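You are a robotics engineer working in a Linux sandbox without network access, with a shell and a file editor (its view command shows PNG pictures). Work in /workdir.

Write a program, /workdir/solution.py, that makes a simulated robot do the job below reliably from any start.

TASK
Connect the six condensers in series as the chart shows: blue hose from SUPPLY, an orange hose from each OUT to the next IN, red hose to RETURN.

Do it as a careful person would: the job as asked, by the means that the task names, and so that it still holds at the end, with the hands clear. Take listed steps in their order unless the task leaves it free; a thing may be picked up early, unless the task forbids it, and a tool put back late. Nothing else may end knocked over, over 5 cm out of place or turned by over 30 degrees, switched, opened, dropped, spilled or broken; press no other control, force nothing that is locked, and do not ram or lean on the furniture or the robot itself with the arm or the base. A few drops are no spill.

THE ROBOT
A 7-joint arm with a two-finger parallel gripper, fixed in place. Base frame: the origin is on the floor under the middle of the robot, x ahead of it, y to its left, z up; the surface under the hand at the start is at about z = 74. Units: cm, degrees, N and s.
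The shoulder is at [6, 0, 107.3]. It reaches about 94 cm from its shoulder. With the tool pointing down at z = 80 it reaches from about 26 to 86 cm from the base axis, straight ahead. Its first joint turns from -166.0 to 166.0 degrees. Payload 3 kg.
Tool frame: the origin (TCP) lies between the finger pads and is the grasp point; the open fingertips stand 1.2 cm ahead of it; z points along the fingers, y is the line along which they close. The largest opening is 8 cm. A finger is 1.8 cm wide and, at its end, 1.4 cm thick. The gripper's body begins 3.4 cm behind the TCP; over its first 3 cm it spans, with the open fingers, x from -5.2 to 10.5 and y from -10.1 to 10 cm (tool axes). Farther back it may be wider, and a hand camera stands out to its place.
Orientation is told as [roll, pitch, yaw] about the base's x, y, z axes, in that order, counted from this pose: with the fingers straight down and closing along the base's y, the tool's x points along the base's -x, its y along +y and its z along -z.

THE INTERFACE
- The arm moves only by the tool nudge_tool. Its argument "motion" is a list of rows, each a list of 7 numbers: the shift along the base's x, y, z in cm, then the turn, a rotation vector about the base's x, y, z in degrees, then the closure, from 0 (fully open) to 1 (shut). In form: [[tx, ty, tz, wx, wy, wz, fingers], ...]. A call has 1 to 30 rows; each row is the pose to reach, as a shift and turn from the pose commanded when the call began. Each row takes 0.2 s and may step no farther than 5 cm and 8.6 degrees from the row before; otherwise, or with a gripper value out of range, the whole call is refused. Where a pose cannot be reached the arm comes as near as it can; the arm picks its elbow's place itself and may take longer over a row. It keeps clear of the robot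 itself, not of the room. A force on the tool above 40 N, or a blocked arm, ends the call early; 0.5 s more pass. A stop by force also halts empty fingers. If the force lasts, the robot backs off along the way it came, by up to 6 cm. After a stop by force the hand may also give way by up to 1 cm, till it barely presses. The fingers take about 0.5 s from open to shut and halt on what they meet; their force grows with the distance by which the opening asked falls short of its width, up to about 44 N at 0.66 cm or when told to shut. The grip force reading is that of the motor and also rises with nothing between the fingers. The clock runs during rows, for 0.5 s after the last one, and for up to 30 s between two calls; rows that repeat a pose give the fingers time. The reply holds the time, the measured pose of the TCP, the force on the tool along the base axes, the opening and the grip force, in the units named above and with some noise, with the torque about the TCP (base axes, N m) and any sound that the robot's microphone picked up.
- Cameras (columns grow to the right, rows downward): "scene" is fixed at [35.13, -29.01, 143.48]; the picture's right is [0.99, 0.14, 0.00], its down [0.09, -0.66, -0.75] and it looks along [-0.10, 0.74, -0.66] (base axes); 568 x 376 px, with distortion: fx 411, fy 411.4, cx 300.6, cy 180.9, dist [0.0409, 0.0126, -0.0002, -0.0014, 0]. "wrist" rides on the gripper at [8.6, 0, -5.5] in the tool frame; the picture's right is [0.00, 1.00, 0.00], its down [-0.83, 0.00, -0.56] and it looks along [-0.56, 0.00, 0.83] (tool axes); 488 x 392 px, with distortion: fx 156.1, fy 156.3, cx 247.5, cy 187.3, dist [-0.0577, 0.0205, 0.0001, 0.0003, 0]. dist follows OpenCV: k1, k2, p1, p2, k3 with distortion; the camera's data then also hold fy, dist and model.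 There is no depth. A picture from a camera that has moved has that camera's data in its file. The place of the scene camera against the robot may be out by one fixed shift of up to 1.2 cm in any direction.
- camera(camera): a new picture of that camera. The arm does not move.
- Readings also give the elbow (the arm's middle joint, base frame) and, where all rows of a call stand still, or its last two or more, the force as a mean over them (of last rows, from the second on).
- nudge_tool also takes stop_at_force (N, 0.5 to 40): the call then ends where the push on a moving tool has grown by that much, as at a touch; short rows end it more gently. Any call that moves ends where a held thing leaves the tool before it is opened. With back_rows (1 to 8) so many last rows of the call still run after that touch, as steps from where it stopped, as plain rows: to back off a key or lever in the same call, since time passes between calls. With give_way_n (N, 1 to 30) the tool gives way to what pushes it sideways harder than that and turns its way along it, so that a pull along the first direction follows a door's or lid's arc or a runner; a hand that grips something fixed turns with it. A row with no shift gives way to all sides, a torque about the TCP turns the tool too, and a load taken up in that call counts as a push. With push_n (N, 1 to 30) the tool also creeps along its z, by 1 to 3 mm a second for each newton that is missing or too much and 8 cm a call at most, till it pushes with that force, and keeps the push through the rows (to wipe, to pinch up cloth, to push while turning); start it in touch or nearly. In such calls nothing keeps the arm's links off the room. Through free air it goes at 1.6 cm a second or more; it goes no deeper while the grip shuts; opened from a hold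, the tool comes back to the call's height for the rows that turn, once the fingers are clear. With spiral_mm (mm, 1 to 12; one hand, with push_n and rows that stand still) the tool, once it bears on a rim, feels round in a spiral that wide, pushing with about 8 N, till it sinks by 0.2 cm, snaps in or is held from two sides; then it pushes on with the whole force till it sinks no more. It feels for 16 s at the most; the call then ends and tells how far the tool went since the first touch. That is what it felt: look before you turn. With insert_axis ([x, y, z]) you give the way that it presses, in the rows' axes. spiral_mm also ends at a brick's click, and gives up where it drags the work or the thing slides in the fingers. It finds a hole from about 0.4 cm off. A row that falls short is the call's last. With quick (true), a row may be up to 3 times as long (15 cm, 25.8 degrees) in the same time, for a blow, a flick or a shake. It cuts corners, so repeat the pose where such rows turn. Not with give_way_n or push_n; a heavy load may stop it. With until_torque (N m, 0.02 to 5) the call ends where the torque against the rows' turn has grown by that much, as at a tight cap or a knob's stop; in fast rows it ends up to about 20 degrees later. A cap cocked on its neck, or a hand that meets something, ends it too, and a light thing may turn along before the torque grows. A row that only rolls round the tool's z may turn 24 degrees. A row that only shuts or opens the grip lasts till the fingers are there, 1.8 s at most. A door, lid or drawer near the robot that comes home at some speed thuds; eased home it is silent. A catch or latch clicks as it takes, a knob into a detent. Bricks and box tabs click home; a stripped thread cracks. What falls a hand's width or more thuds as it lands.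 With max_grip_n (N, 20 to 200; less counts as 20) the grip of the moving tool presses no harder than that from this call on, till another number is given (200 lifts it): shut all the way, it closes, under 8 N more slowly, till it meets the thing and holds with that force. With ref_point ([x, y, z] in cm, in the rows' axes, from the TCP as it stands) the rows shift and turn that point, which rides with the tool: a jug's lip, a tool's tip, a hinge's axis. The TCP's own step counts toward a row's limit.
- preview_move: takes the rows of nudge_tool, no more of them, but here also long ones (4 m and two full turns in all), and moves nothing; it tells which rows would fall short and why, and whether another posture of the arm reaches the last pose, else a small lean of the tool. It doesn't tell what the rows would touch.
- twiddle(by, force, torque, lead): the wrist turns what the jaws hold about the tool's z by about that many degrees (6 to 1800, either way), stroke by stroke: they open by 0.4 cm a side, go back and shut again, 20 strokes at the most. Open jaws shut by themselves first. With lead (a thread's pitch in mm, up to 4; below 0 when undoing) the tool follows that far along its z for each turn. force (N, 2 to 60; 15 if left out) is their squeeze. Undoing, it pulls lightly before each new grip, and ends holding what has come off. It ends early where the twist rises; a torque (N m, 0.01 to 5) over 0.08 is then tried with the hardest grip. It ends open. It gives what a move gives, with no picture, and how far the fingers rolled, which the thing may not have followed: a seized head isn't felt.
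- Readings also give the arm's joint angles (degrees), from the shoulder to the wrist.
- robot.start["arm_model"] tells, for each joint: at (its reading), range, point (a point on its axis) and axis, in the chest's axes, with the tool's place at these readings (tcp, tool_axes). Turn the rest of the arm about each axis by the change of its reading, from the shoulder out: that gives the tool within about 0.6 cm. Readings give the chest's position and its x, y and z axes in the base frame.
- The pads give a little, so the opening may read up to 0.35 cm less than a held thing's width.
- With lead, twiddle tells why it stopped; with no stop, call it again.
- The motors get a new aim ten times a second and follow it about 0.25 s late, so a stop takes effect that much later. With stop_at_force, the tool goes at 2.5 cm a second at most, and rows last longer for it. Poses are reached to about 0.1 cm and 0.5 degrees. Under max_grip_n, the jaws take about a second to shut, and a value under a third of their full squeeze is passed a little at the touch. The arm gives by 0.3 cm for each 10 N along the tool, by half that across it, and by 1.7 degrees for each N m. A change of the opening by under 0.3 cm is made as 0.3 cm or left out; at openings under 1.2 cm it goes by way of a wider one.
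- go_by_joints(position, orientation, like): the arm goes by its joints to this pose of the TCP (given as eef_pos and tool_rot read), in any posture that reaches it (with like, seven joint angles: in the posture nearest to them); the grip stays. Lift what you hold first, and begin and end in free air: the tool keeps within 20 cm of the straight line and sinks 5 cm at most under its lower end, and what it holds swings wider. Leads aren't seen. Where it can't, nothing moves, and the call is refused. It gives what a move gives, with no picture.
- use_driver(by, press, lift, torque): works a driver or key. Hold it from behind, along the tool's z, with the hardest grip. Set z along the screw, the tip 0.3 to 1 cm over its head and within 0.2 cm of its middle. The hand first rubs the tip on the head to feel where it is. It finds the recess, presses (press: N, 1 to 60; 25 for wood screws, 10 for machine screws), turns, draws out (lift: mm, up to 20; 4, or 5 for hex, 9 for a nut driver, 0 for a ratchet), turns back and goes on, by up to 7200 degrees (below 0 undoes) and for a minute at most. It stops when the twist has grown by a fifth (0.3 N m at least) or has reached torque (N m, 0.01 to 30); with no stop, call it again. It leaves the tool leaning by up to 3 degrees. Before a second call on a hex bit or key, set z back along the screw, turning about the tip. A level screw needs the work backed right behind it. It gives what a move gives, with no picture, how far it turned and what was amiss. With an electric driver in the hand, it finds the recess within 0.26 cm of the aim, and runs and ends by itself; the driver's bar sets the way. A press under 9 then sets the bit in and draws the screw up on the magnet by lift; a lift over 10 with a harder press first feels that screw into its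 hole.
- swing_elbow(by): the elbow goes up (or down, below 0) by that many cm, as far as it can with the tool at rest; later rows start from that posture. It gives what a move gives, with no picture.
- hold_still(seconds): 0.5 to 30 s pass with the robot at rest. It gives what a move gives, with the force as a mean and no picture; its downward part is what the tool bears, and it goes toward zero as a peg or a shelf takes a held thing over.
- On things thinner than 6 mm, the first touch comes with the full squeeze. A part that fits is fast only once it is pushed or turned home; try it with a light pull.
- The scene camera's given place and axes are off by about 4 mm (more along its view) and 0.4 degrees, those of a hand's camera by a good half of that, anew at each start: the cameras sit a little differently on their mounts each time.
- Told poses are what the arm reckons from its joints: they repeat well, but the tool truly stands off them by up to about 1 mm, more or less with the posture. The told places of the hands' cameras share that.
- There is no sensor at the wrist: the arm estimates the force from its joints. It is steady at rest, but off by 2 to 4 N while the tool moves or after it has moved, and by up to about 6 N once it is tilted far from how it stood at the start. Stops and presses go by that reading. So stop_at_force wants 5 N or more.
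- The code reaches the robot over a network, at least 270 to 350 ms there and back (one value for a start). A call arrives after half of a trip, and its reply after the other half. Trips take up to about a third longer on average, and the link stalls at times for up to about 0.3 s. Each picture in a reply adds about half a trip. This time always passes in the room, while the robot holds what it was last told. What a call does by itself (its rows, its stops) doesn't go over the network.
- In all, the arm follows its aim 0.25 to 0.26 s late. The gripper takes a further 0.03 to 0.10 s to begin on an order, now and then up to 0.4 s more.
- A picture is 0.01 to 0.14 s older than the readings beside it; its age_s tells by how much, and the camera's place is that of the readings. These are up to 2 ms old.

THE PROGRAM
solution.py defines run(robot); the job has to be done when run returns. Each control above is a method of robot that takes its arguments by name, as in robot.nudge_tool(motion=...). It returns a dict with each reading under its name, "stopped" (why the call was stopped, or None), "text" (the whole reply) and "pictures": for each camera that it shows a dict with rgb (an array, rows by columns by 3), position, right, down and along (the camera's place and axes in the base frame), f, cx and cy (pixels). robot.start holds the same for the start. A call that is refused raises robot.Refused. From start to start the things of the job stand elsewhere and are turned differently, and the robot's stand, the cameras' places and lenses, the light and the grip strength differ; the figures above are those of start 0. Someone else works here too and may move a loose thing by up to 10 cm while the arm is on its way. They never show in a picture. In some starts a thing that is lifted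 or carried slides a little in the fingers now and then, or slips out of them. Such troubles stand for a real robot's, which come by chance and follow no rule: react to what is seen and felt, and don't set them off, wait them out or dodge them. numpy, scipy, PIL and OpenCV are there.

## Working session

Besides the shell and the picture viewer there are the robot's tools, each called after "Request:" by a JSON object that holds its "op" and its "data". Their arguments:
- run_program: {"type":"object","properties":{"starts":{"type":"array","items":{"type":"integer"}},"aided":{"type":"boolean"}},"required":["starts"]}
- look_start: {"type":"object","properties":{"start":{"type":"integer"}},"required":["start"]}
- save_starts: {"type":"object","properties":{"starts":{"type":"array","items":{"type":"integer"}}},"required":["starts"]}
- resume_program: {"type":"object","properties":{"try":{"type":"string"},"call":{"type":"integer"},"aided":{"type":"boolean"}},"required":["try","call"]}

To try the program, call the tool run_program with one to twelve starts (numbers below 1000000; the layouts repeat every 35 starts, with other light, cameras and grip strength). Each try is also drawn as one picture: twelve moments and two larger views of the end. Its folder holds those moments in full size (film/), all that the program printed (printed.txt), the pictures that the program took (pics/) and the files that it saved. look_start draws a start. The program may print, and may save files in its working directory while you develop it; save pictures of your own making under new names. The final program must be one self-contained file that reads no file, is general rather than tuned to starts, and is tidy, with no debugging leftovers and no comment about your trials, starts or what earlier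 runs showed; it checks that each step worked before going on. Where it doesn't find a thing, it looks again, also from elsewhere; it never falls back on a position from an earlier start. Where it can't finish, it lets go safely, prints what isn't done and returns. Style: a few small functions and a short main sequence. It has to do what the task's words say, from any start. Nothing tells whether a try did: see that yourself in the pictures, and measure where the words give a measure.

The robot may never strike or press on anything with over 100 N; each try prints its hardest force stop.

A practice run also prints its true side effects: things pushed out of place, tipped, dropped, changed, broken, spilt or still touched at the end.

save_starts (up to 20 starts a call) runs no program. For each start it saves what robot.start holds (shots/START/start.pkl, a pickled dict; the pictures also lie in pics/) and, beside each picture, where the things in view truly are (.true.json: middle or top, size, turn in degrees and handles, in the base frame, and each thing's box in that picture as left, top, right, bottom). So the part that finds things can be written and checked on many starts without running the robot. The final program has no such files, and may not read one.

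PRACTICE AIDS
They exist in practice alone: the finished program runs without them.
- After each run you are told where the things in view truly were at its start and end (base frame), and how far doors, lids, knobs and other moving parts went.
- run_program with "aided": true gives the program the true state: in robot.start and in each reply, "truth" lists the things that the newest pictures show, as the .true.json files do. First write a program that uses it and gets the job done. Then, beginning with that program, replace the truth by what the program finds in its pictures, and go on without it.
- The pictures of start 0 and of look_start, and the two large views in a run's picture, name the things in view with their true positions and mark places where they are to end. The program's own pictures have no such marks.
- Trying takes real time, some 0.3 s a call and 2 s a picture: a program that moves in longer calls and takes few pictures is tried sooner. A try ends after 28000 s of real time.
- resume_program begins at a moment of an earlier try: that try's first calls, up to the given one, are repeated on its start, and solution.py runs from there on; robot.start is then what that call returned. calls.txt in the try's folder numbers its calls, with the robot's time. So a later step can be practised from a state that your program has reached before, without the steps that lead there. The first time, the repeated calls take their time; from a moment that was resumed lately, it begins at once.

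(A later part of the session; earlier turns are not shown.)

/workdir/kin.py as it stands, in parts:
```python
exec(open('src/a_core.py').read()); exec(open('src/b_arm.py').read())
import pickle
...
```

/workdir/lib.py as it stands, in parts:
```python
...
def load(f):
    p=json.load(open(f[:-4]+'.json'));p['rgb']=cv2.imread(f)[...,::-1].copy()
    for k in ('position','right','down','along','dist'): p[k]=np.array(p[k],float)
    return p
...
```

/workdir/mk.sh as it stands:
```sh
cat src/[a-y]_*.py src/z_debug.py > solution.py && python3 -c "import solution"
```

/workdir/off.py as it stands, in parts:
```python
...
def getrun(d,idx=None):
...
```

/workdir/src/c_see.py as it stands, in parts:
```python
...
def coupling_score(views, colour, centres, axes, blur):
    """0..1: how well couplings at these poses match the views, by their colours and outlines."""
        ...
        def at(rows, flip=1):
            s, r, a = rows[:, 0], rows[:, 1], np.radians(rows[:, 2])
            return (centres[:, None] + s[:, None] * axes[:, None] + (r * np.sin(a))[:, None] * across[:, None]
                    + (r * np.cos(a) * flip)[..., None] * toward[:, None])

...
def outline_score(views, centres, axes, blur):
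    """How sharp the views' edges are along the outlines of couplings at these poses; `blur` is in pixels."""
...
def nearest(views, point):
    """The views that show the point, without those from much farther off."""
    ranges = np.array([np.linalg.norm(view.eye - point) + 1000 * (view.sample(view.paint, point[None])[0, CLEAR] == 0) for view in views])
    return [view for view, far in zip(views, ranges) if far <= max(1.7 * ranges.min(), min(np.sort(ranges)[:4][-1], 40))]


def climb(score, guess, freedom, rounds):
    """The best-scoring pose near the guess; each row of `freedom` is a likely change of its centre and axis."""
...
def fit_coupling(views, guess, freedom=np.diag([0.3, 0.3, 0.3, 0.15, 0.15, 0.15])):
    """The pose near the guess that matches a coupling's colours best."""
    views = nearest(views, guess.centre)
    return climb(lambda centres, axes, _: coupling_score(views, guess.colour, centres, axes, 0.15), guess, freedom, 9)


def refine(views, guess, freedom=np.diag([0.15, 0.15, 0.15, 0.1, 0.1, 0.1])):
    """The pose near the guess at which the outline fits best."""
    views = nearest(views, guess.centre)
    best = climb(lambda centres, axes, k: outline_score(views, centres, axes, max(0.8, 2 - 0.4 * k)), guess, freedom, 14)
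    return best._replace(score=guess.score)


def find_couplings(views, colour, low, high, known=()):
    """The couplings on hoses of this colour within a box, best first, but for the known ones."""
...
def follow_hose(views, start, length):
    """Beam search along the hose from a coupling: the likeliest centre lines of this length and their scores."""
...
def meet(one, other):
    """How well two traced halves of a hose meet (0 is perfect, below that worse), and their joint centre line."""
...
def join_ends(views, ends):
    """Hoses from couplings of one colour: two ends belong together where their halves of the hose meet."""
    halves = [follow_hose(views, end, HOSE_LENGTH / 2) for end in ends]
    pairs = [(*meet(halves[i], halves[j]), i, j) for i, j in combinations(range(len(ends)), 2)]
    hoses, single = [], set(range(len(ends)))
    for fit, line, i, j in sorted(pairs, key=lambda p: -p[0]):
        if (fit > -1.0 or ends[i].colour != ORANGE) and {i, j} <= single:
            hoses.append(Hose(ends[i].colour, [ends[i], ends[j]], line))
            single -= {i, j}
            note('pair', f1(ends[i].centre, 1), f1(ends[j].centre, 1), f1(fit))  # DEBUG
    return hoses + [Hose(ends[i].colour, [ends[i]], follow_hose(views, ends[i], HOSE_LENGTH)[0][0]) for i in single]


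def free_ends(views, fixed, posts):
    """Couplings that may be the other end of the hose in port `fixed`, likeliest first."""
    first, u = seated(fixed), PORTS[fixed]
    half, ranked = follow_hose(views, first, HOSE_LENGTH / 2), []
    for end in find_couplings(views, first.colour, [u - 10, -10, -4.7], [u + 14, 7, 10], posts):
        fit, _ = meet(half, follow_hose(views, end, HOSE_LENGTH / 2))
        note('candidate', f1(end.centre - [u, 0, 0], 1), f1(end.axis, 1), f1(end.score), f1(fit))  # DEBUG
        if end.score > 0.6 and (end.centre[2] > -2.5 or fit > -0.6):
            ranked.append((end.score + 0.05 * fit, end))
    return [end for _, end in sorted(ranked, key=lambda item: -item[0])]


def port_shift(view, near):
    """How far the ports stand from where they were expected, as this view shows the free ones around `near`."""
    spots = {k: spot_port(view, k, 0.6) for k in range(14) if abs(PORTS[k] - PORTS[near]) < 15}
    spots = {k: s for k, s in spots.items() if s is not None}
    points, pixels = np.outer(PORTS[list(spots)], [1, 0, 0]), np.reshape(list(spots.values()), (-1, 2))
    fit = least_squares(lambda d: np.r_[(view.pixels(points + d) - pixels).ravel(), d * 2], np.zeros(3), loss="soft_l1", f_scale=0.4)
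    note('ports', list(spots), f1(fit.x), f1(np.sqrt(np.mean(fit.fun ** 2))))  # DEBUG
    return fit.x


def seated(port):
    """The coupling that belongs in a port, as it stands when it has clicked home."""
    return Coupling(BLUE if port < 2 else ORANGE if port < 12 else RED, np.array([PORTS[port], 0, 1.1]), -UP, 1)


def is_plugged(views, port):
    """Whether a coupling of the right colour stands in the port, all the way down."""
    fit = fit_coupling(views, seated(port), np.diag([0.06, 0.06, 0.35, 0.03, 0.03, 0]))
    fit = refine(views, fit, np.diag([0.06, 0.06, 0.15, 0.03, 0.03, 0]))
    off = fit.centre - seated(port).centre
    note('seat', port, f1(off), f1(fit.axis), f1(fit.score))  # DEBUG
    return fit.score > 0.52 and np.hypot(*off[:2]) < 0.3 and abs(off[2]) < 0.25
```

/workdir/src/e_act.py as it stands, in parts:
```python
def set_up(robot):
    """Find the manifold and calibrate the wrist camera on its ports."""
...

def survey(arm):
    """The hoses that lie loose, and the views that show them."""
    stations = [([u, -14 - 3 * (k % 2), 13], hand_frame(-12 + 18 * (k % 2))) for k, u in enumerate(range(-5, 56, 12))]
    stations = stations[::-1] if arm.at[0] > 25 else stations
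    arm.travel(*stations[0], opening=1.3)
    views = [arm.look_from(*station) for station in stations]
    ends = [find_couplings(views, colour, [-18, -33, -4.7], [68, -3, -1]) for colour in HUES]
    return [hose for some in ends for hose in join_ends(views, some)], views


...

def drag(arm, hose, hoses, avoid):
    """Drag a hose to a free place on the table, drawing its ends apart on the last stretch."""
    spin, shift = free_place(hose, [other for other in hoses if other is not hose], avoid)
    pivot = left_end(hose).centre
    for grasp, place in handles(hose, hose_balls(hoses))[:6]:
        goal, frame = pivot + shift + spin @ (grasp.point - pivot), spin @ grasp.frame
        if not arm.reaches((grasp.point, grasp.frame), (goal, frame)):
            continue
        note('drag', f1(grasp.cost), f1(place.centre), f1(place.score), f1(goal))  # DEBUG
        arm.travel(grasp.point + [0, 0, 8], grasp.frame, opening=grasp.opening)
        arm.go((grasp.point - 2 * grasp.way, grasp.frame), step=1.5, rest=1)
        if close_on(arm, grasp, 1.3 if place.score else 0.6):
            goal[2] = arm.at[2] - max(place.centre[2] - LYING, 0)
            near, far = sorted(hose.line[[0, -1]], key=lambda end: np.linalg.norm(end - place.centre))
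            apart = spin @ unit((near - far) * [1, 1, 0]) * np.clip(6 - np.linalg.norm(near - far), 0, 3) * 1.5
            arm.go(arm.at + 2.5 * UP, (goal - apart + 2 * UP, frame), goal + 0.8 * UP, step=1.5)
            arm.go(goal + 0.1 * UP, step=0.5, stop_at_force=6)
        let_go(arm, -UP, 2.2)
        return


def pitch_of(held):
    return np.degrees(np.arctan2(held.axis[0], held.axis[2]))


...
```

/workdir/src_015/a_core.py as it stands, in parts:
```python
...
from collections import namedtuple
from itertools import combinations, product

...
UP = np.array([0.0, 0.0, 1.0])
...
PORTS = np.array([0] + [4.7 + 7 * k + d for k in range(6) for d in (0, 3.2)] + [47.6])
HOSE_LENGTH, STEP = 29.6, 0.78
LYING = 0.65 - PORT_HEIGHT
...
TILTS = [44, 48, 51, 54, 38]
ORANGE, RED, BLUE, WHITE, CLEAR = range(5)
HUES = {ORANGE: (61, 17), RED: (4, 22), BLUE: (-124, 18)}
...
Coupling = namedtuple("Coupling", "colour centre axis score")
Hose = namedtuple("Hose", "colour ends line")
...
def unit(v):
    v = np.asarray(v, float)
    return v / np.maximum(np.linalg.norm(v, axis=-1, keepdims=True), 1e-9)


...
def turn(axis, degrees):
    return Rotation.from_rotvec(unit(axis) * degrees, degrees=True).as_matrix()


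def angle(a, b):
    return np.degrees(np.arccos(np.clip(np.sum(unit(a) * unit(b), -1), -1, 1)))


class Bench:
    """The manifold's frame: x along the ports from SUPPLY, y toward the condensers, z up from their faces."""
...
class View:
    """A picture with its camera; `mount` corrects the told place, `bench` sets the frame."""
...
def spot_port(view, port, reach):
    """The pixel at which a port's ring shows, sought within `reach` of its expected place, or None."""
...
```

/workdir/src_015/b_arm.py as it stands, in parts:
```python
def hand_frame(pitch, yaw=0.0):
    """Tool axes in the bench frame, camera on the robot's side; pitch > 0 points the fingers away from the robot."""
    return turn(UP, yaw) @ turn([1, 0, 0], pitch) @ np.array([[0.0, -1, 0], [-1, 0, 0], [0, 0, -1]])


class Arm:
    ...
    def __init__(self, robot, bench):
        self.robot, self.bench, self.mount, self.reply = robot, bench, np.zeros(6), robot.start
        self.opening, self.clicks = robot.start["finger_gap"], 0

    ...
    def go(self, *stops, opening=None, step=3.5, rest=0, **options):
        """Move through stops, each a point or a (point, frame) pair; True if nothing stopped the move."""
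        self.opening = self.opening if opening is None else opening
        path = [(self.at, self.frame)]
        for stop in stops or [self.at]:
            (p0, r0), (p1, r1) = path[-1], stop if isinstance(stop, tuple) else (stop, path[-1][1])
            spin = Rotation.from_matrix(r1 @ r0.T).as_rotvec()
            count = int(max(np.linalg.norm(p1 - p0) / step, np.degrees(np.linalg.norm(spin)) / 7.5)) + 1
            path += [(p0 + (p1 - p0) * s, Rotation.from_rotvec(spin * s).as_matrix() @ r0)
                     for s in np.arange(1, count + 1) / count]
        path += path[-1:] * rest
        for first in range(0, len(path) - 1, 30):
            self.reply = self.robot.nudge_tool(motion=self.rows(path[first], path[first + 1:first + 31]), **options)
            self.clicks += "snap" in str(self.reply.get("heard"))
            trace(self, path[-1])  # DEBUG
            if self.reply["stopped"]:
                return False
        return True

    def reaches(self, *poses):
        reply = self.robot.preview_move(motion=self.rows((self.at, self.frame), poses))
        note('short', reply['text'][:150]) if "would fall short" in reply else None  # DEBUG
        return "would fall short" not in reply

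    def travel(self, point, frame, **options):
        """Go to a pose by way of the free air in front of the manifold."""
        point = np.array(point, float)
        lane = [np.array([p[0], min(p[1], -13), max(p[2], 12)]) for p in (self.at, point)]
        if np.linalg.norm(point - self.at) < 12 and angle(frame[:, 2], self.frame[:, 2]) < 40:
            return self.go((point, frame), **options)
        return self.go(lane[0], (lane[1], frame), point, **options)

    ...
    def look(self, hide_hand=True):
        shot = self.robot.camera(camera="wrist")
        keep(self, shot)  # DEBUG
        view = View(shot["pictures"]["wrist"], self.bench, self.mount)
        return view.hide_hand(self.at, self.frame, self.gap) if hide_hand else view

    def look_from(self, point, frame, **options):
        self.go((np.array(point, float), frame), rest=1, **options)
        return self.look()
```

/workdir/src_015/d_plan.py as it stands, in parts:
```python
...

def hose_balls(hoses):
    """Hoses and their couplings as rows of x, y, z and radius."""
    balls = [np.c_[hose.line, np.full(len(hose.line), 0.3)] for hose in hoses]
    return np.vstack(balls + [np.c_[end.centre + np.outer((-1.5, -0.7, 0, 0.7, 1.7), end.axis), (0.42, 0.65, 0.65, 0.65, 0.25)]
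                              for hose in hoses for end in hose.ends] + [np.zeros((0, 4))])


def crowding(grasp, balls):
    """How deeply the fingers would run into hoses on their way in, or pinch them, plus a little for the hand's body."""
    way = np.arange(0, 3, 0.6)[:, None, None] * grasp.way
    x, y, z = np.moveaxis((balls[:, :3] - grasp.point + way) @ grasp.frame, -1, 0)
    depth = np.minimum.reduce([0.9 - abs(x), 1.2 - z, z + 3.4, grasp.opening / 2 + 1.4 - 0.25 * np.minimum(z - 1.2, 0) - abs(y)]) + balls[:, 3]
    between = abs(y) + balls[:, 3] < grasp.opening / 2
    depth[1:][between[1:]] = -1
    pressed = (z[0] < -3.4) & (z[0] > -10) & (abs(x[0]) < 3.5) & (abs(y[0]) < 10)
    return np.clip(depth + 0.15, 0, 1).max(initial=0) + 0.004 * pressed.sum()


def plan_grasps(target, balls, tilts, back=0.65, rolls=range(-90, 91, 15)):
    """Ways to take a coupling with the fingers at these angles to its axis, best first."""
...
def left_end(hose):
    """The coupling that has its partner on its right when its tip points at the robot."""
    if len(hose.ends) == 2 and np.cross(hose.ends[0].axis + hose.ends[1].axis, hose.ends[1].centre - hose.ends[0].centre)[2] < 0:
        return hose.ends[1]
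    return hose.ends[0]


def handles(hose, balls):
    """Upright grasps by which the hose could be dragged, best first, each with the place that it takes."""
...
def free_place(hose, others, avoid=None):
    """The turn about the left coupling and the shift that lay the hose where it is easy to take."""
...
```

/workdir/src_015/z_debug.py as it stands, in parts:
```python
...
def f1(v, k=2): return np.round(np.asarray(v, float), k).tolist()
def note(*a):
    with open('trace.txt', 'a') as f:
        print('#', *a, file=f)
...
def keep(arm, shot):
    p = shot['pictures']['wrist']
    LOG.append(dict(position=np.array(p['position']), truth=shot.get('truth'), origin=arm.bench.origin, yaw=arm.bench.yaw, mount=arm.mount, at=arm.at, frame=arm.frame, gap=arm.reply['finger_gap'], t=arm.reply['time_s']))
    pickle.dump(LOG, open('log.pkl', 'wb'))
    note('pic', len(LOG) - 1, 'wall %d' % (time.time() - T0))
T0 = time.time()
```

```bash
cd /workdir && cp -r src src_016 && python3 - <<'EOF'
p='src/a_core.py'; s=open(p).read()
s=s.replace("from itertools import combinations, product","from itertools import combinations, cycle, product")
s=s.replace('''ORANGE, RED, BLUE, WHITE''','''# Places at which to feel for a port, around the expected one.
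POKES = np.array([(0, 0, 0), (0, -0.3, 0), (0, 0.3, 0), (0, -0.6, 0), (0, 0.6, 0), (0.3, 0, 0), (-0.3, 0, 0)])
# Ways to plug a hose in anew: which port of its pair, the hand's yaw, and where beside the port the hose is let down.
LANDINGS = [(0, -15, (5, -2.2, 0)), (0, -20, (6, -1, 0)), (1, 0, (3, -1.5, 0)), (0, 10, (4, 0.5, 0))]
ORANGE, RED, BLUE, WHITE''')
open(p,'w').write(s)

p='src/b_arm.py'; s=open(p).read()
s=s.replace('''self.opening, self.clicks = robot.start["finger_gap"], 0''','''self.opening, self.clicks, self.pops = robot.start["finger_gap"], 0, 0''')
s=s.replace('''            self.clicks += "snap" in str(self.reply.get("heard"))
''','''            self.listen(self.reply)
''')
s=s.replace('''    def reaches(self''','''    def listen(self, reply):
        """Count the clicks of couplings that go home and the pops of those that come out."""
        self.clicks += str(reply.get("heard")).count("snap")
        self.pops += str(reply.get("heard")).count("pop")

    def reaches(self''')
s=s.replace('''        keep(self, shot)  # DEBUG
''','''        self.listen(shot)
        keep(self, shot)  # DEBUG
''')
open(p,'w').write(s)

p='src/c_see.py'; s=open(p).read()
s=s.replace('''        if (fit > -1.0 or ends[i].colour != ORANGE) and {i, j} <= single:''','''        near = np.linalg.norm(ends[i].centre - ends[j].centre) < 6.5
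        if (fit > (-2.5 if near else -1.0) or ends[i].colour != ORANGE) and {i, j} <= single:''')
old=s[s.index('def free_ends'):s.index('def port_shift')]
new='''def free_ends(views, fixed, posts):
    """Couplings that may be the other end of the hose in port `fixed`, likeliest first."""
    first, u = seated(fixed), PORTS[fixed]
    half, ranked = follow_hose(views, first, HOSE_LENGTH / 2), []
    for end in find_couplings(views, first.colour, [u - 9, -9, -4.7], [u + 14, 6, 7.5], posts):
        on_top = end.centre[1] > -3.5 and -0.5 < end.centre[2] < 4.5
        if end.score > (0.58 if on_top else 0.72) and min(np.linalg.norm(end.centre - post.centre) for post in posts) > 1.3:
            fit, _ = meet(half, follow_hose(views, end, HOSE_LENGTH / 2))
            note('candidate', f1(end.centre - [u, 0, 0], 1), f1(end.axis, 1), f1(end.score), f1(fit))  # DEBUG
            if fit > -0.7 or on_top:
                ranked.append((end.score + 0.03 * max(fit, -3) + 0.1 * (on_top and end.axis[2] < -0.8), end))
    return [end for _, end in sorted(ranked, key=lambda item: -item[0])]


def look_closer(view, views, target, way):
    """The coupling's pose with a close view added, or None if it is no longer there."""
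    slack = np.eye(3) - 0.7 * np.outer(way, way)
    near = fit_coupling([view], target, np.kron(np.diag([0.15, 0.05]), slack))
    seen = refine([view, *views], target)
    note('close', f1(target.centre), f1(target.axis), '->', f1(seen.centre), f1(seen.axis), f1(near.centre), f1(near.score))  # DEBUG
    if near.score < min(target.score - 0.2, 0.6):
        return None
    return seen if angle(near.centre - view.eye, seen.centre - view.eye) < 2 else near


def in_hand(views, at, frame, held, trust):
    """The held coupling's pose in the tool frame, as the views show it; `trust` weighs the pose believed so far."""
    for view in views:
        view.eye, view.axes = views[-1].eye, views[-1].axes
    guess, side = held._replace(centre=at + frame @ held.centre, axis=frame @ held.axis), frame[:, 1]
    normal = np.cross(side, guess.axis)

    def score(centres, axes, k):
        off = centres - guess.centre
        surprise = np.log1p(np.c_[off @ guess.axis / 0.3, off @ normal / 0.25, axes @ normal / 0.1] ** 2).sum(1) + (off @ side / 0.2) ** 2
        return (outline_score(views, centres, axes, max(0.8, 1.4 - 0.3 * k))
                + 0.7 * coupling_score(views, held.colour, centres, axes, 0.15) - trust * surprise)

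    tries = np.array(list(product(np.arange(-1.2, 1.21, 0.1), np.arange(-0.6, 1.01, 0.2), np.radians(range(-20, 21, 5)))))
    centres, axes = guess.centre + tries[:, :2] @ [guess.axis, normal], unit(guess.axis + tries[:, 2:] * normal)
    k = score(centres, axes, 0).argmax()
    freedom = np.block([[np.array([0.12 * guess.axis, 0.2 * normal, 0.1 * side]), np.zeros((3, 3))], [np.zeros(3), 0.08 * normal]])
    best = climb(score, guess._replace(centre=centres[k], axis=axes[k]), freedom, 9)
    seen = held._replace(centre=(best.centre - at) @ frame, axis=best.axis @ frame)
    note('in hand', f1(held.centre), f1(held.axis), '->', f1(seen.centre), f1(pitch_of(seen)), len(views) + trust)  # DEBUG
    return seen


'''
s=s.replace(old,new)
old=s[s.index('def is_plugged'):]
new='''def port_state(views, port):
    """True if a coupling is seen to sit all the way down in the port, False if not, None if the views don't tell."""
    views = nearest(views, seated(port).centre)
    fit = fit_coupling(views, seated(port), np.diag([0.06, 0.06, 0.35, 0.03, 0.03, 0]))
    fit = refine(views, fit, np.diag([0.06, 0.06, 0.15, 0.03, 0.03, 0]))
    off = fit.centre - seated(port).centre
    hole = any(spot_port(view, port, 0.3) is not None for view in views)
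    note('seat', port, f1(off), hole, f1(fit.score))  # DEBUG
    if hole or fit.score > 0.6 and off[2] > 0.45:
        return False
    return True if fit.score > 0.5 and np.linalg.norm(off) < 0.3 else None
'''
s=s.replace(old,new)
open(p,'w').write(s)

p='src/d_plan.py'; s=open(p).read()
old=s[s.index('def hose_balls'):s.index('def crowding')]
new='''def hose_balls(hoses, own=None):
    """Hoses and their couplings as rows of x, y, z, radius and how much it matters to touch them."""
    lines = [(*point, 0.3, 0.15 if hose is own else 1) for hose in hoses for point in hose.line]
    ends = [(*(end.centre + along * end.axis), radius, 1) for hose in hoses for end in hose.ends
            for along, radius in ((-1.5, 0.42), (-0.7, 0.65), (0, 0.65), (0.7, 0.65), (1.7, 0.25))]
    return np.reshape(lines + ends, (-1, 5))


def post_balls(ports):
    """Plugged couplings with the stiff start of their hoses, as obstacles."""
    return hose_balls([Hose(post.colour, [post], post.centre + np.outer([2.5, 3.3], UP)) for post in map(seated, ports)])


'''
s=s.replace(old,new)
s=s.replace("return np.clip(depth + 0.15, 0, 1).max(initial=0) + 0.004 * pressed.sum()","return (np.clip(depth + 0.15, 0, 1) * balls[:, 4]).max(initial=0) + 0.004 * pressed.sum()")
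open(p,'w').write(s)

p='src/e_act.py'; s=open(p).read()
head=s[:s.index('def survey')]
drag=s[s.index('def drag'):s.index('def pitch_of')].replace("hose_balls(hoses))[:6]","hose_balls(hoses, hose))[:6]")
body=head+'''def survey(arm, colours):
    """The hoses of these colours that lie loose, and the views that show them."""
    stations = [([u, -14 - 3 * (k % 2), 13], hand_frame(-12 + 18 * (k % 2))) for k, u in enumerate(range(-5, 56, 12))]
    stations = stations[::-1] if arm.at[0] > 25 else stations
    arm.travel(*stations[0], opening=1.3)
    views = [arm.look_from(*station) for station in stations]
    ends = [find_couplings(views, colour, [-18, -33, -4.7], [68, -3, -1]) for colour in colours]
    return [hose for some in ends for hose in join_ends(views, some)], views


def view_ports(arm, left, right):
    """Views of the ports between two places on the manifold: from the front, well to both sides, and from above."""
    low = [([u, -7.5, 7.5], hand_frame(44)) for u in np.linspace(left - 12, right + 13, round((right - left) / 9) + 4)]
    high = [([u + 6, -8, 13], hand_frame(5)) for u in np.arange(right, left - 1, -12)]
    arm.travel(*low[0], opening=1.3)
    return [arm.look_from(*station) for station in low + high]


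def pitch_of(held):
    return np.degrees(np.arctan2(held.axis[0], held.axis[2]))


def tip_of(held):
    return held.centre + 2.02 * held.axis


def close_on(arm, grasp, width):
    """Go in from the stand-off and shut the fingers; True if they hold something of about this width."""
    if not arm.go(grasp.point - 0.6 * grasp.way, step=0.5, stop_at_force=12):
        return False
    if grasp.on_table:
        if not arm.go(grasp.point + 0.5 * grasp.way, step=0.1, stop_at_force=6):
            note('touch', f1((arm.at - grasp.point) @ grasp.way))  # DEBUG
            arm.go(arm.at - 0.1 * grasp.way, rest=1)
    else:
        arm.go(grasp.point, step=0.3, stop_at_force=8)
    arm.go(opening=0)
    return width - 0.4 < arm.gap < width + 0.1


def let_go(arm, way, opening):
    """Open the fingers and back out."""
    arm.go(opening=opening, rest=2)
    arm.go(arm.at - 2 * way, arm.at - 6 * way, step=1.5)


def as_gripped(end):
    """A coupling that stands on its tip is stood upright sideways by the fingers."""
    return end._replace(axis=unit(end.axis * [0.3, 1, 1])) if end.axis[2] < -0.8 else end


def take(arm, target, balls, views):
    """Grasp a coupling for plugging, after a close look if there are views of it; its pose in the tool frame, or None."""
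    seen = planned = as_gripped(target)
    grasp = next((g for g in plan_grasps(planned, balls, TILTS)[:24:3] if g.cost < 3 and arm.reaches((g.point, g.frame))), None)
    if grasp is None:
        return None
    note('grasp', f1(grasp.cost), f1(grasp.point), f1(grasp.frame[:, 2]), f1(grasp.way), grasp.opening, grasp.on_table)  # DEBUG
    arm.travel(grasp.point - 7 * grasp.way, grasp.frame, opening=grasp.opening)
    arm.go((grasp.point - 3 * grasp.way, grasp.frame), step=1.5, rest=1)
    if views:
        seen = look_closer(arm.look(), views, target, grasp.way)
        if seen is None:
            let_go(arm, grasp.way, grasp.opening)
            return None
        seen = as_gripped(seen)
        spin = Rotation.align_vectors([seen.axis], [planned.axis])[0].as_matrix()
        grasp = grasp._replace(point=seen.centre + spin @ (grasp.point - planned.centre), frame=spin @ grasp.frame, way=spin @ grasp.way)
    for again in (True, False):
        arm.go((grasp.point - 1.8 * grasp.way, grasp.frame), opening=grasp.opening, step=1.0, rest=1)
        if not close_on(arm, grasp, 1.3):
            let_go(arm, grasp.way, grasp.opening)
            return None
        held = seen._replace(centre=(seen.centre - arm.at) @ arm.frame * [1, 0, 1], axis=unit(seen.axis @ arm.frame * [1, 0, 1]))
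        note('held', f1(held.centre), f1(held.axis))  # DEBUG
        if grasp.way[2] > -0.7:
            return held
        found = in_hand([arm.look(hide_hand=False)], arm.at, arm.frame, held, 0.03)
        slid = (found.centre - held.centre) @ held.axis
        if slid > -0.25 or not again:
            return found
        arm.go(opening=grasp.opening, rest=1)
        grasp, seen = grasp._replace(point=grasp.point + 1.2 * slid * seen.axis), seen._replace(centre=seen.centre + 1.2 * slid * seen.axis)


'''+drag+'''def inspect(arm, held, port, hover, yaw, twice):
    """Look at the held coupling over the port, and first before the blue manifold if `twice`; its pose and the port's mouth."""
    def pose(tip, pitch):
        return tip - hand_frame(pitch, yaw) @ tip_of(held), hand_frame(pitch, yaw)

    views, mouth, pitch = [], np.array([PORTS[port], 0, 0]), min(pitch_of(held), 54)
    if twice:
        front = np.array([PORTS[[port, port ^ 1]].mean(), -8, hover[2]])
        arm.go(pose(mouth + hover, pitch), pose(front, pitch), pose(front * [1, 1, 0] + 1.5 * UP, 12), step=2.0, rest=2)
        views.append(arm.look(hide_hand=False))
        arm.go(pose(front, pitch), step=2.0)
    arm.go(pose(mouth + hover, pitch), step=2.0, rest=2)
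    views.append(arm.look(hide_hand=False))
    return in_hand(views, arm.at, arm.frame, held, 0.04 if twice else 0.1), mouth + port_shift(views[-1], port)


def find_hole(arm, touch, frame):
    """Set the tip down around the place where the port should be; the height at which it met the port, or None."""
    for offset in POKES:
        if not arm.go((touch + offset + 0.5 * UP, frame), step=0.3, rest=1) or np.linalg.norm(arm.at - touch - offset) > 0.9:
            return None
        arm.go(arm.at - 1.1 * UP, step=0.15, rest=2)
        note('poke', f1(offset), f1(arm.at - touch))  # DEBUG
        if arm.at[2] < touch[2] - 0.17:
            return touch[2]
        touch = touch + max(arm.at[2] - touch[2] - 0.05, 0) * UP
        arm.go(arm.at + 1.1 * UP, step=0.4)
    return None


def push_home(arm, held, level):
    """Push on into the port, rocking the coupling about its tip if it sticks; True once it has clicked home."""
    clicks, pops, sent = arm.clicks, arm.pops, 0.6
    for deeper, rock in ((0.7, 0), (0.55, 0), (0.1, 4), (0.1, -8), (0.1, 8), (0.2, -4)):
        frame = turn(arm.frame[:, 1], -rock) @ arm.frame
        free = arm.go((arm.at + (arm.frame - frame) @ tip_of(held) - deeper * UP, frame), step=0.12, rest=2)
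        sent, depth = sent + deeper, level - arm.at[2]
        note('push', f1(sent), f1(depth))  # DEBUG
        if arm.clicks > clicks or not free or depth < 0.25:
            break
    if free:
        arm.go(arm.at + (sent - depth - 0.15) * UP, step=0.4)
    return arm.clicks - clicks > arm.pops - pops


def plug(arm, held, port, yaw, hover):
    """Let the held coupling down from `hover`, feel for the port and push it in; True once it has clicked home."""
    for attempt in range(4):
        held, mouth = inspect(arm, held, port, np.array(hover), yaw, attempt > 0)
        frame = hand_frame(min(pitch_of(held) + 1, 57), yaw)
        touch = mouth - frame @ tip_of(held)
        if arm.gap < 0.9 or attempt and not (25 < pitch_of(held) < 64 and touch[2] > 2.15):
            return False
        clicks = arm.clicks
        arm.go((touch + np.array(hover) * [1, 1, 0] + UP, frame), step=1.0)
        arm.go(touch + UP, step=0.8)
        level = find_hole(arm, touch, frame)
        if arm.clicks > clicks or level is not None and push_home(arm, held, level):
            return True
        arm.go(arm.at + 2 * UP, step=0.5)
    return False


def lay_down(arm, held, spot):
    """Put the held coupling on the table with its tip toward the robot."""
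    frame = hand_frame(pitch_of(held) - 90)
    point = np.r_[spot, LYING + 0.3] - frame @ held.centre
    arm.go(np.r_[arm.at[:2], 8], np.array([arm.at[0] + 3, -14, 10]), step=2.0)
    arm.go((point + [0, 4, 10], frame), step=2.5)
    arm.go(point, step=1.0, stop_at_force=8)
    let_go(arm, -UP, 2.4)


def plug_first(arm, held, port, yaw, landing):
    """Plug in a hose that hangs by one end, or else lay it back on the table; True if it is plugged."""
    landing = np.minimum(landing, [45.5 - PORTS[port], 9, 0])
    if plug(arm, held, port, yaw, landing + 5 * UP):
        arm.go(opening=1.9, rest=2)
        aside = 0.5 * arm.frame[:, 1] * np.sign(arm.frame[0, 1])
        arm.go(arm.at + 0.4 * UP, arm.at + 0.4 * UP + aside, opening=2.9, rest=1)
        let_go(arm, turn(UP, yaw) @ unit([0, 1, -0.15]), 2.9)
        return True
    if arm.gap > 0.9:
        lay_down(arm, held, [PORTS[port] + 3, -19])
    return False


def choose_hose(arm, hoses, port, tried):
    """The hose to work on next, whether it can be taken for plugging as it lies, and a place that it should leave."""
    def failures(hose):
        return sum(np.linalg.norm(left_end(hose).centre - spot) < 1.5 for spot in tried)

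    leaning = [h for h in hoses if (np.abs(h.line - [PORTS[port] + 3.5, 0, 5]) < [9, 6, 6]).all(1).any() and failures(h) < 3]
    choices = []
    for hose in (h for h in hoses if h.colour == seated(port).colour):
        end, balls = left_end(hose), hose_balls(hoses, hose)
        grasps = plan_grasps(end, balls, TILTS, rolls=[0]) if failures(hose) < 2 else []
        doubt = 0.8 * (len(hose.ends) < 2) + 4 * max(0.68 - end.score, 0)
        ready = bool(grasps) and grasps[0].cost + doubt < 1.3 + 0.2 * len(tried) and arm.reaches((grasps[0].point, grasps[0].frame))
        cost = grasps[0].cost if ready else 1.5 + min([grasp.cost for grasp, _ in handles(hose, balls)] + [9])
        choices.append((cost + doubt + failures(hose) + 0.03 * end.centre[0] - 3 * any(hose is h for h in leaning), hose, ready))
    note('choices', [(f1(c[0]), bool(c[2]), f1(left_end(c[1]).centre, 0)) for c in choices], 'leaning', len(leaning))  # DEBUG
    if not choices:
        return None, False, None
    _, hose, ready = min(choices, key=lambda choice: choice[0])
    blocking = [h for h in leaning if h is not hose]
    return (blocking + [hose])[0], ready and not blocking, left_end(hose).centre if blocking or failures(hose) else None


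def start_hose(arm, port, plugged, tried):
    """Plug the first end of a loose hose into the port, or clear the way for that; True if it is plugged."""
    hoses, views = survey(arm, {seated(k).colour for k in range(len(PORTS)) if k not in plugged})
    hose, ready, avoid = choose_hose(arm, hoses, port, tried)
    if hose is None:
        return False
    tried.append(left_end(hose).centre)
    if not ready:
        drag(arm, hose, hoses, avoid)
        return False
    held = take(arm, left_end(hose), hose_balls(hoses, hose), views)
    if held is None or not arm.go(arm.at + 8 * UP, step=2.0):
        return False
    lane = np.array([np.clip(arm.at[0], 0, 50), -14, 13]), hand_frame(pitch_of(held), -10)
    return (arm.go(lane, np.array([PORTS[port] + 2.5, -13, 13]), np.array([PORTS[port] + 2.5, -4, 11]), step=2.5)
            and plug_first(arm, held, port, -10, (2.5, -0.3, 0)))


def finish_hose(arm, port, plugged):
    """Plug the free end of the hose in the pair's other port into this one; None if that end cannot be taken."""
    middle = PORTS[[port, port ^ 1]].mean() + 1
    views = view_ports(arm, middle, middle)
    ends = free_ends(views, port ^ 1, [seated(k) for k in plugged])
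    held = take(arm, ends[0], post_balls(plugged), views) if ends else None
    if held is None:
        return False if ends else None
    arm.go(arm.at + max(4 - arm.at[2], 1.5) * UP, step=1.5)
    done = plug(arm, held, port, 0, 3 * UP)
    if not done and arm.gap > 0.9:
        arm.go(np.array([PORTS[port] + 1, -1.5, 0.2]) - arm.frame @ tip_of(held), step=1.0)
    let_go(arm, unit([0, 1, -0.15]), 2.0)
    return done


def replug(arm, port, plugged, side, yaw, landing):
    """Pull a hose out and plug it in anew, so that its free end comes to rest elsewhere."""
    note('REPLUG', port, side, yaw)  # DEBUG
    held, pops = take(arm, seated(port), post_balls(plugged), []), arm.pops
    if held is None:
        return
    arm.go(arm.at + 1.6 * UP, step=0.2)
    arm.pops = max(arm.pops - 1, pops)
    plugged.discard(port)
    arm.go(arm.at + 5 * UP, step=1.5)
    if plug_first(arm, held, port // 2 * 2 + side, yaw, landing):
        plugged.add(port // 2 * 2 + side)


def check_ports(arm, plugged):
    """Strike out the ports whose couplings have come out; after a pop, feel for those that the views leave in doubt."""
    views = view_ports(arm, 0, PORTS[max(plugged)])
    states = {port: port_state(views, port) for port in sorted(plugged, reverse=True)}
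    lost = {port for port, state in states.items() if state is False}
    for port in (port for port, state in states.items() if state is None):
        if len(lost) < arm.pops:
            if take(arm, seated(port), post_balls(plugged), []) is None:
                lost.add(port)
            else:
                let_go(arm, unit([0, 1, -0.15]), 2.0)
    note('EV lost%s' % sorted(lost))  # DEBUG
    plugged -= lost
    arm.pops = 0


def run(robot):
    arm, plugged, tried, landings, misses = set_up(robot), set(), [], cycle(LANDINGS), 0
    for _ in range(100):
        if plugged and (arm.pops or len(plugged) == len(PORTS)):
            check_ports(arm, plugged)
        if len(plugged) == len(PORTS):
            break
        port = min(set(range(len(PORTS))) - plugged)
        note('LINK', port) if not tried and not misses and port % 2 == 0 else None  # DEBUG
        done = finish_hose(arm, port, plugged) if port ^ 1 in plugged else start_hose(arm, port, plugged, tried)
        if done:
            plugged.add(port)
            tried, misses = [], 0
        elif port ^ 1 in plugged and not arm.pops:
            misses += 1
            if done is None or misses % 3 == 0:
                replug(arm, port ^ 1, plugged, *next(landings))
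    arm.travel([24, -16, 16], hand_frame(10))
    print("plugged", len(plugged))
'''
open(p,'w').write(body)

p='src/z_debug.py'; s=open(p).read()
s=s.replace("T0 = time.time()","""    if time.time() - T0 > CAP:
        raise TimeoutError
T0, CAP = time.time(), 2700
_run = run
def run(robot):
    try:
        _run(robot)
    except TimeoutError:
        print('cap')""")
open(p,'w').write(s)
EOF
sh mk.sh && python3 -m pyflakes solution.py 2>/dev/null | head; python3 - <<'EOF'
import os; os.chdir('/workdir')
exec(open('off.py').read())
# smoke test with a fake robot that replays pictures
L,bench,view=getrun('runs/016_start4')
V=[view(i) for i in range(57,62)]
E=free_ends(V,2,[seated(k) for k in range(3)]); print(E)
print(look_closer(view(62),V,E[0],np.array([0,1.,0])))
print([port_state(V,k) for k in range(5)])
print(plan_grasps(as_gripped(E[0]),post_balls({0,1,2}),TILTS)[0].cost, plan_grasps(seated(2),post_balls({0,1,2,3}),TILTS)[0])
V=[view(i) for i in range(43,49)]
t=time.time(); H=[h for c in (ORANGE,RED) for h in join_ends(V,find_couplings(V,c,[-18,-33,-4.7],[68,-3,-1]))]; print(time.time()-t,len(H))
class A: reaches=lambda s,*a: True
t=time.time(); h,r,a=choose_hose(A(),H,2,[]); print(time.time()-t,r,a,free_place(h,[o for o in H if o is not h]))
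d=pickle.load(open('inhand.pkl','rb'))[2]; v=View(d['picture'],Bench(*d['bench']),d['mount'])
print(in_hand([v],d['at'],d['frame'],Coupling(0,d['c0'],d['a0'],0),.1))
EOF
```

```text
[Coupling(colour=0, centre=array([13.15134889, -0.43473777,  1.99727116]), axis=array([ 0.19199823, -0.01645404, -0.98125733]), score=np.float64(0.6455205436517074))]
Coupling(colour=0, centre=array([13.12426494, -0.4395882 ,  1.983135  ]), axis=array([ 0.21456612, -0.04831086, -0.97551394]), score=np.float64(0.6455205436517074))
[True, True, True, None, False]
0.0 Grasp(cost=np.float64(0.9407708604306386), point=array([ 8.25      , -0.28099586,  1.75      ]), frame=array([[-0.        , -1.        ,  0.        ],
       [-0.7193398 ,  0.        ,  0.69465837],
       [-0.69465837,  0.        , -0.7193398 ]]), way=array([0., 1., 0.]), opening=2.4, on_table=False)
14.244247674942017 6
0.6013550758361816 True None (array([[ 0.91467686, -0.4041859 ,  0.        ],
       [ 0.4041859 ,  0.91467686,  0.        ],
       [ 0.        ,  0.        ,  1.        ]]), array([-0.05086446, -3.92614678,  0.        ]))
Coupling(colour=0, centre=array([-0.1445522 , -0.10930518,  0.8989671 ]), axis=array([8.08007026e-01, 3.98321191e-17, 5.89172849e-01]), score=0)
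```

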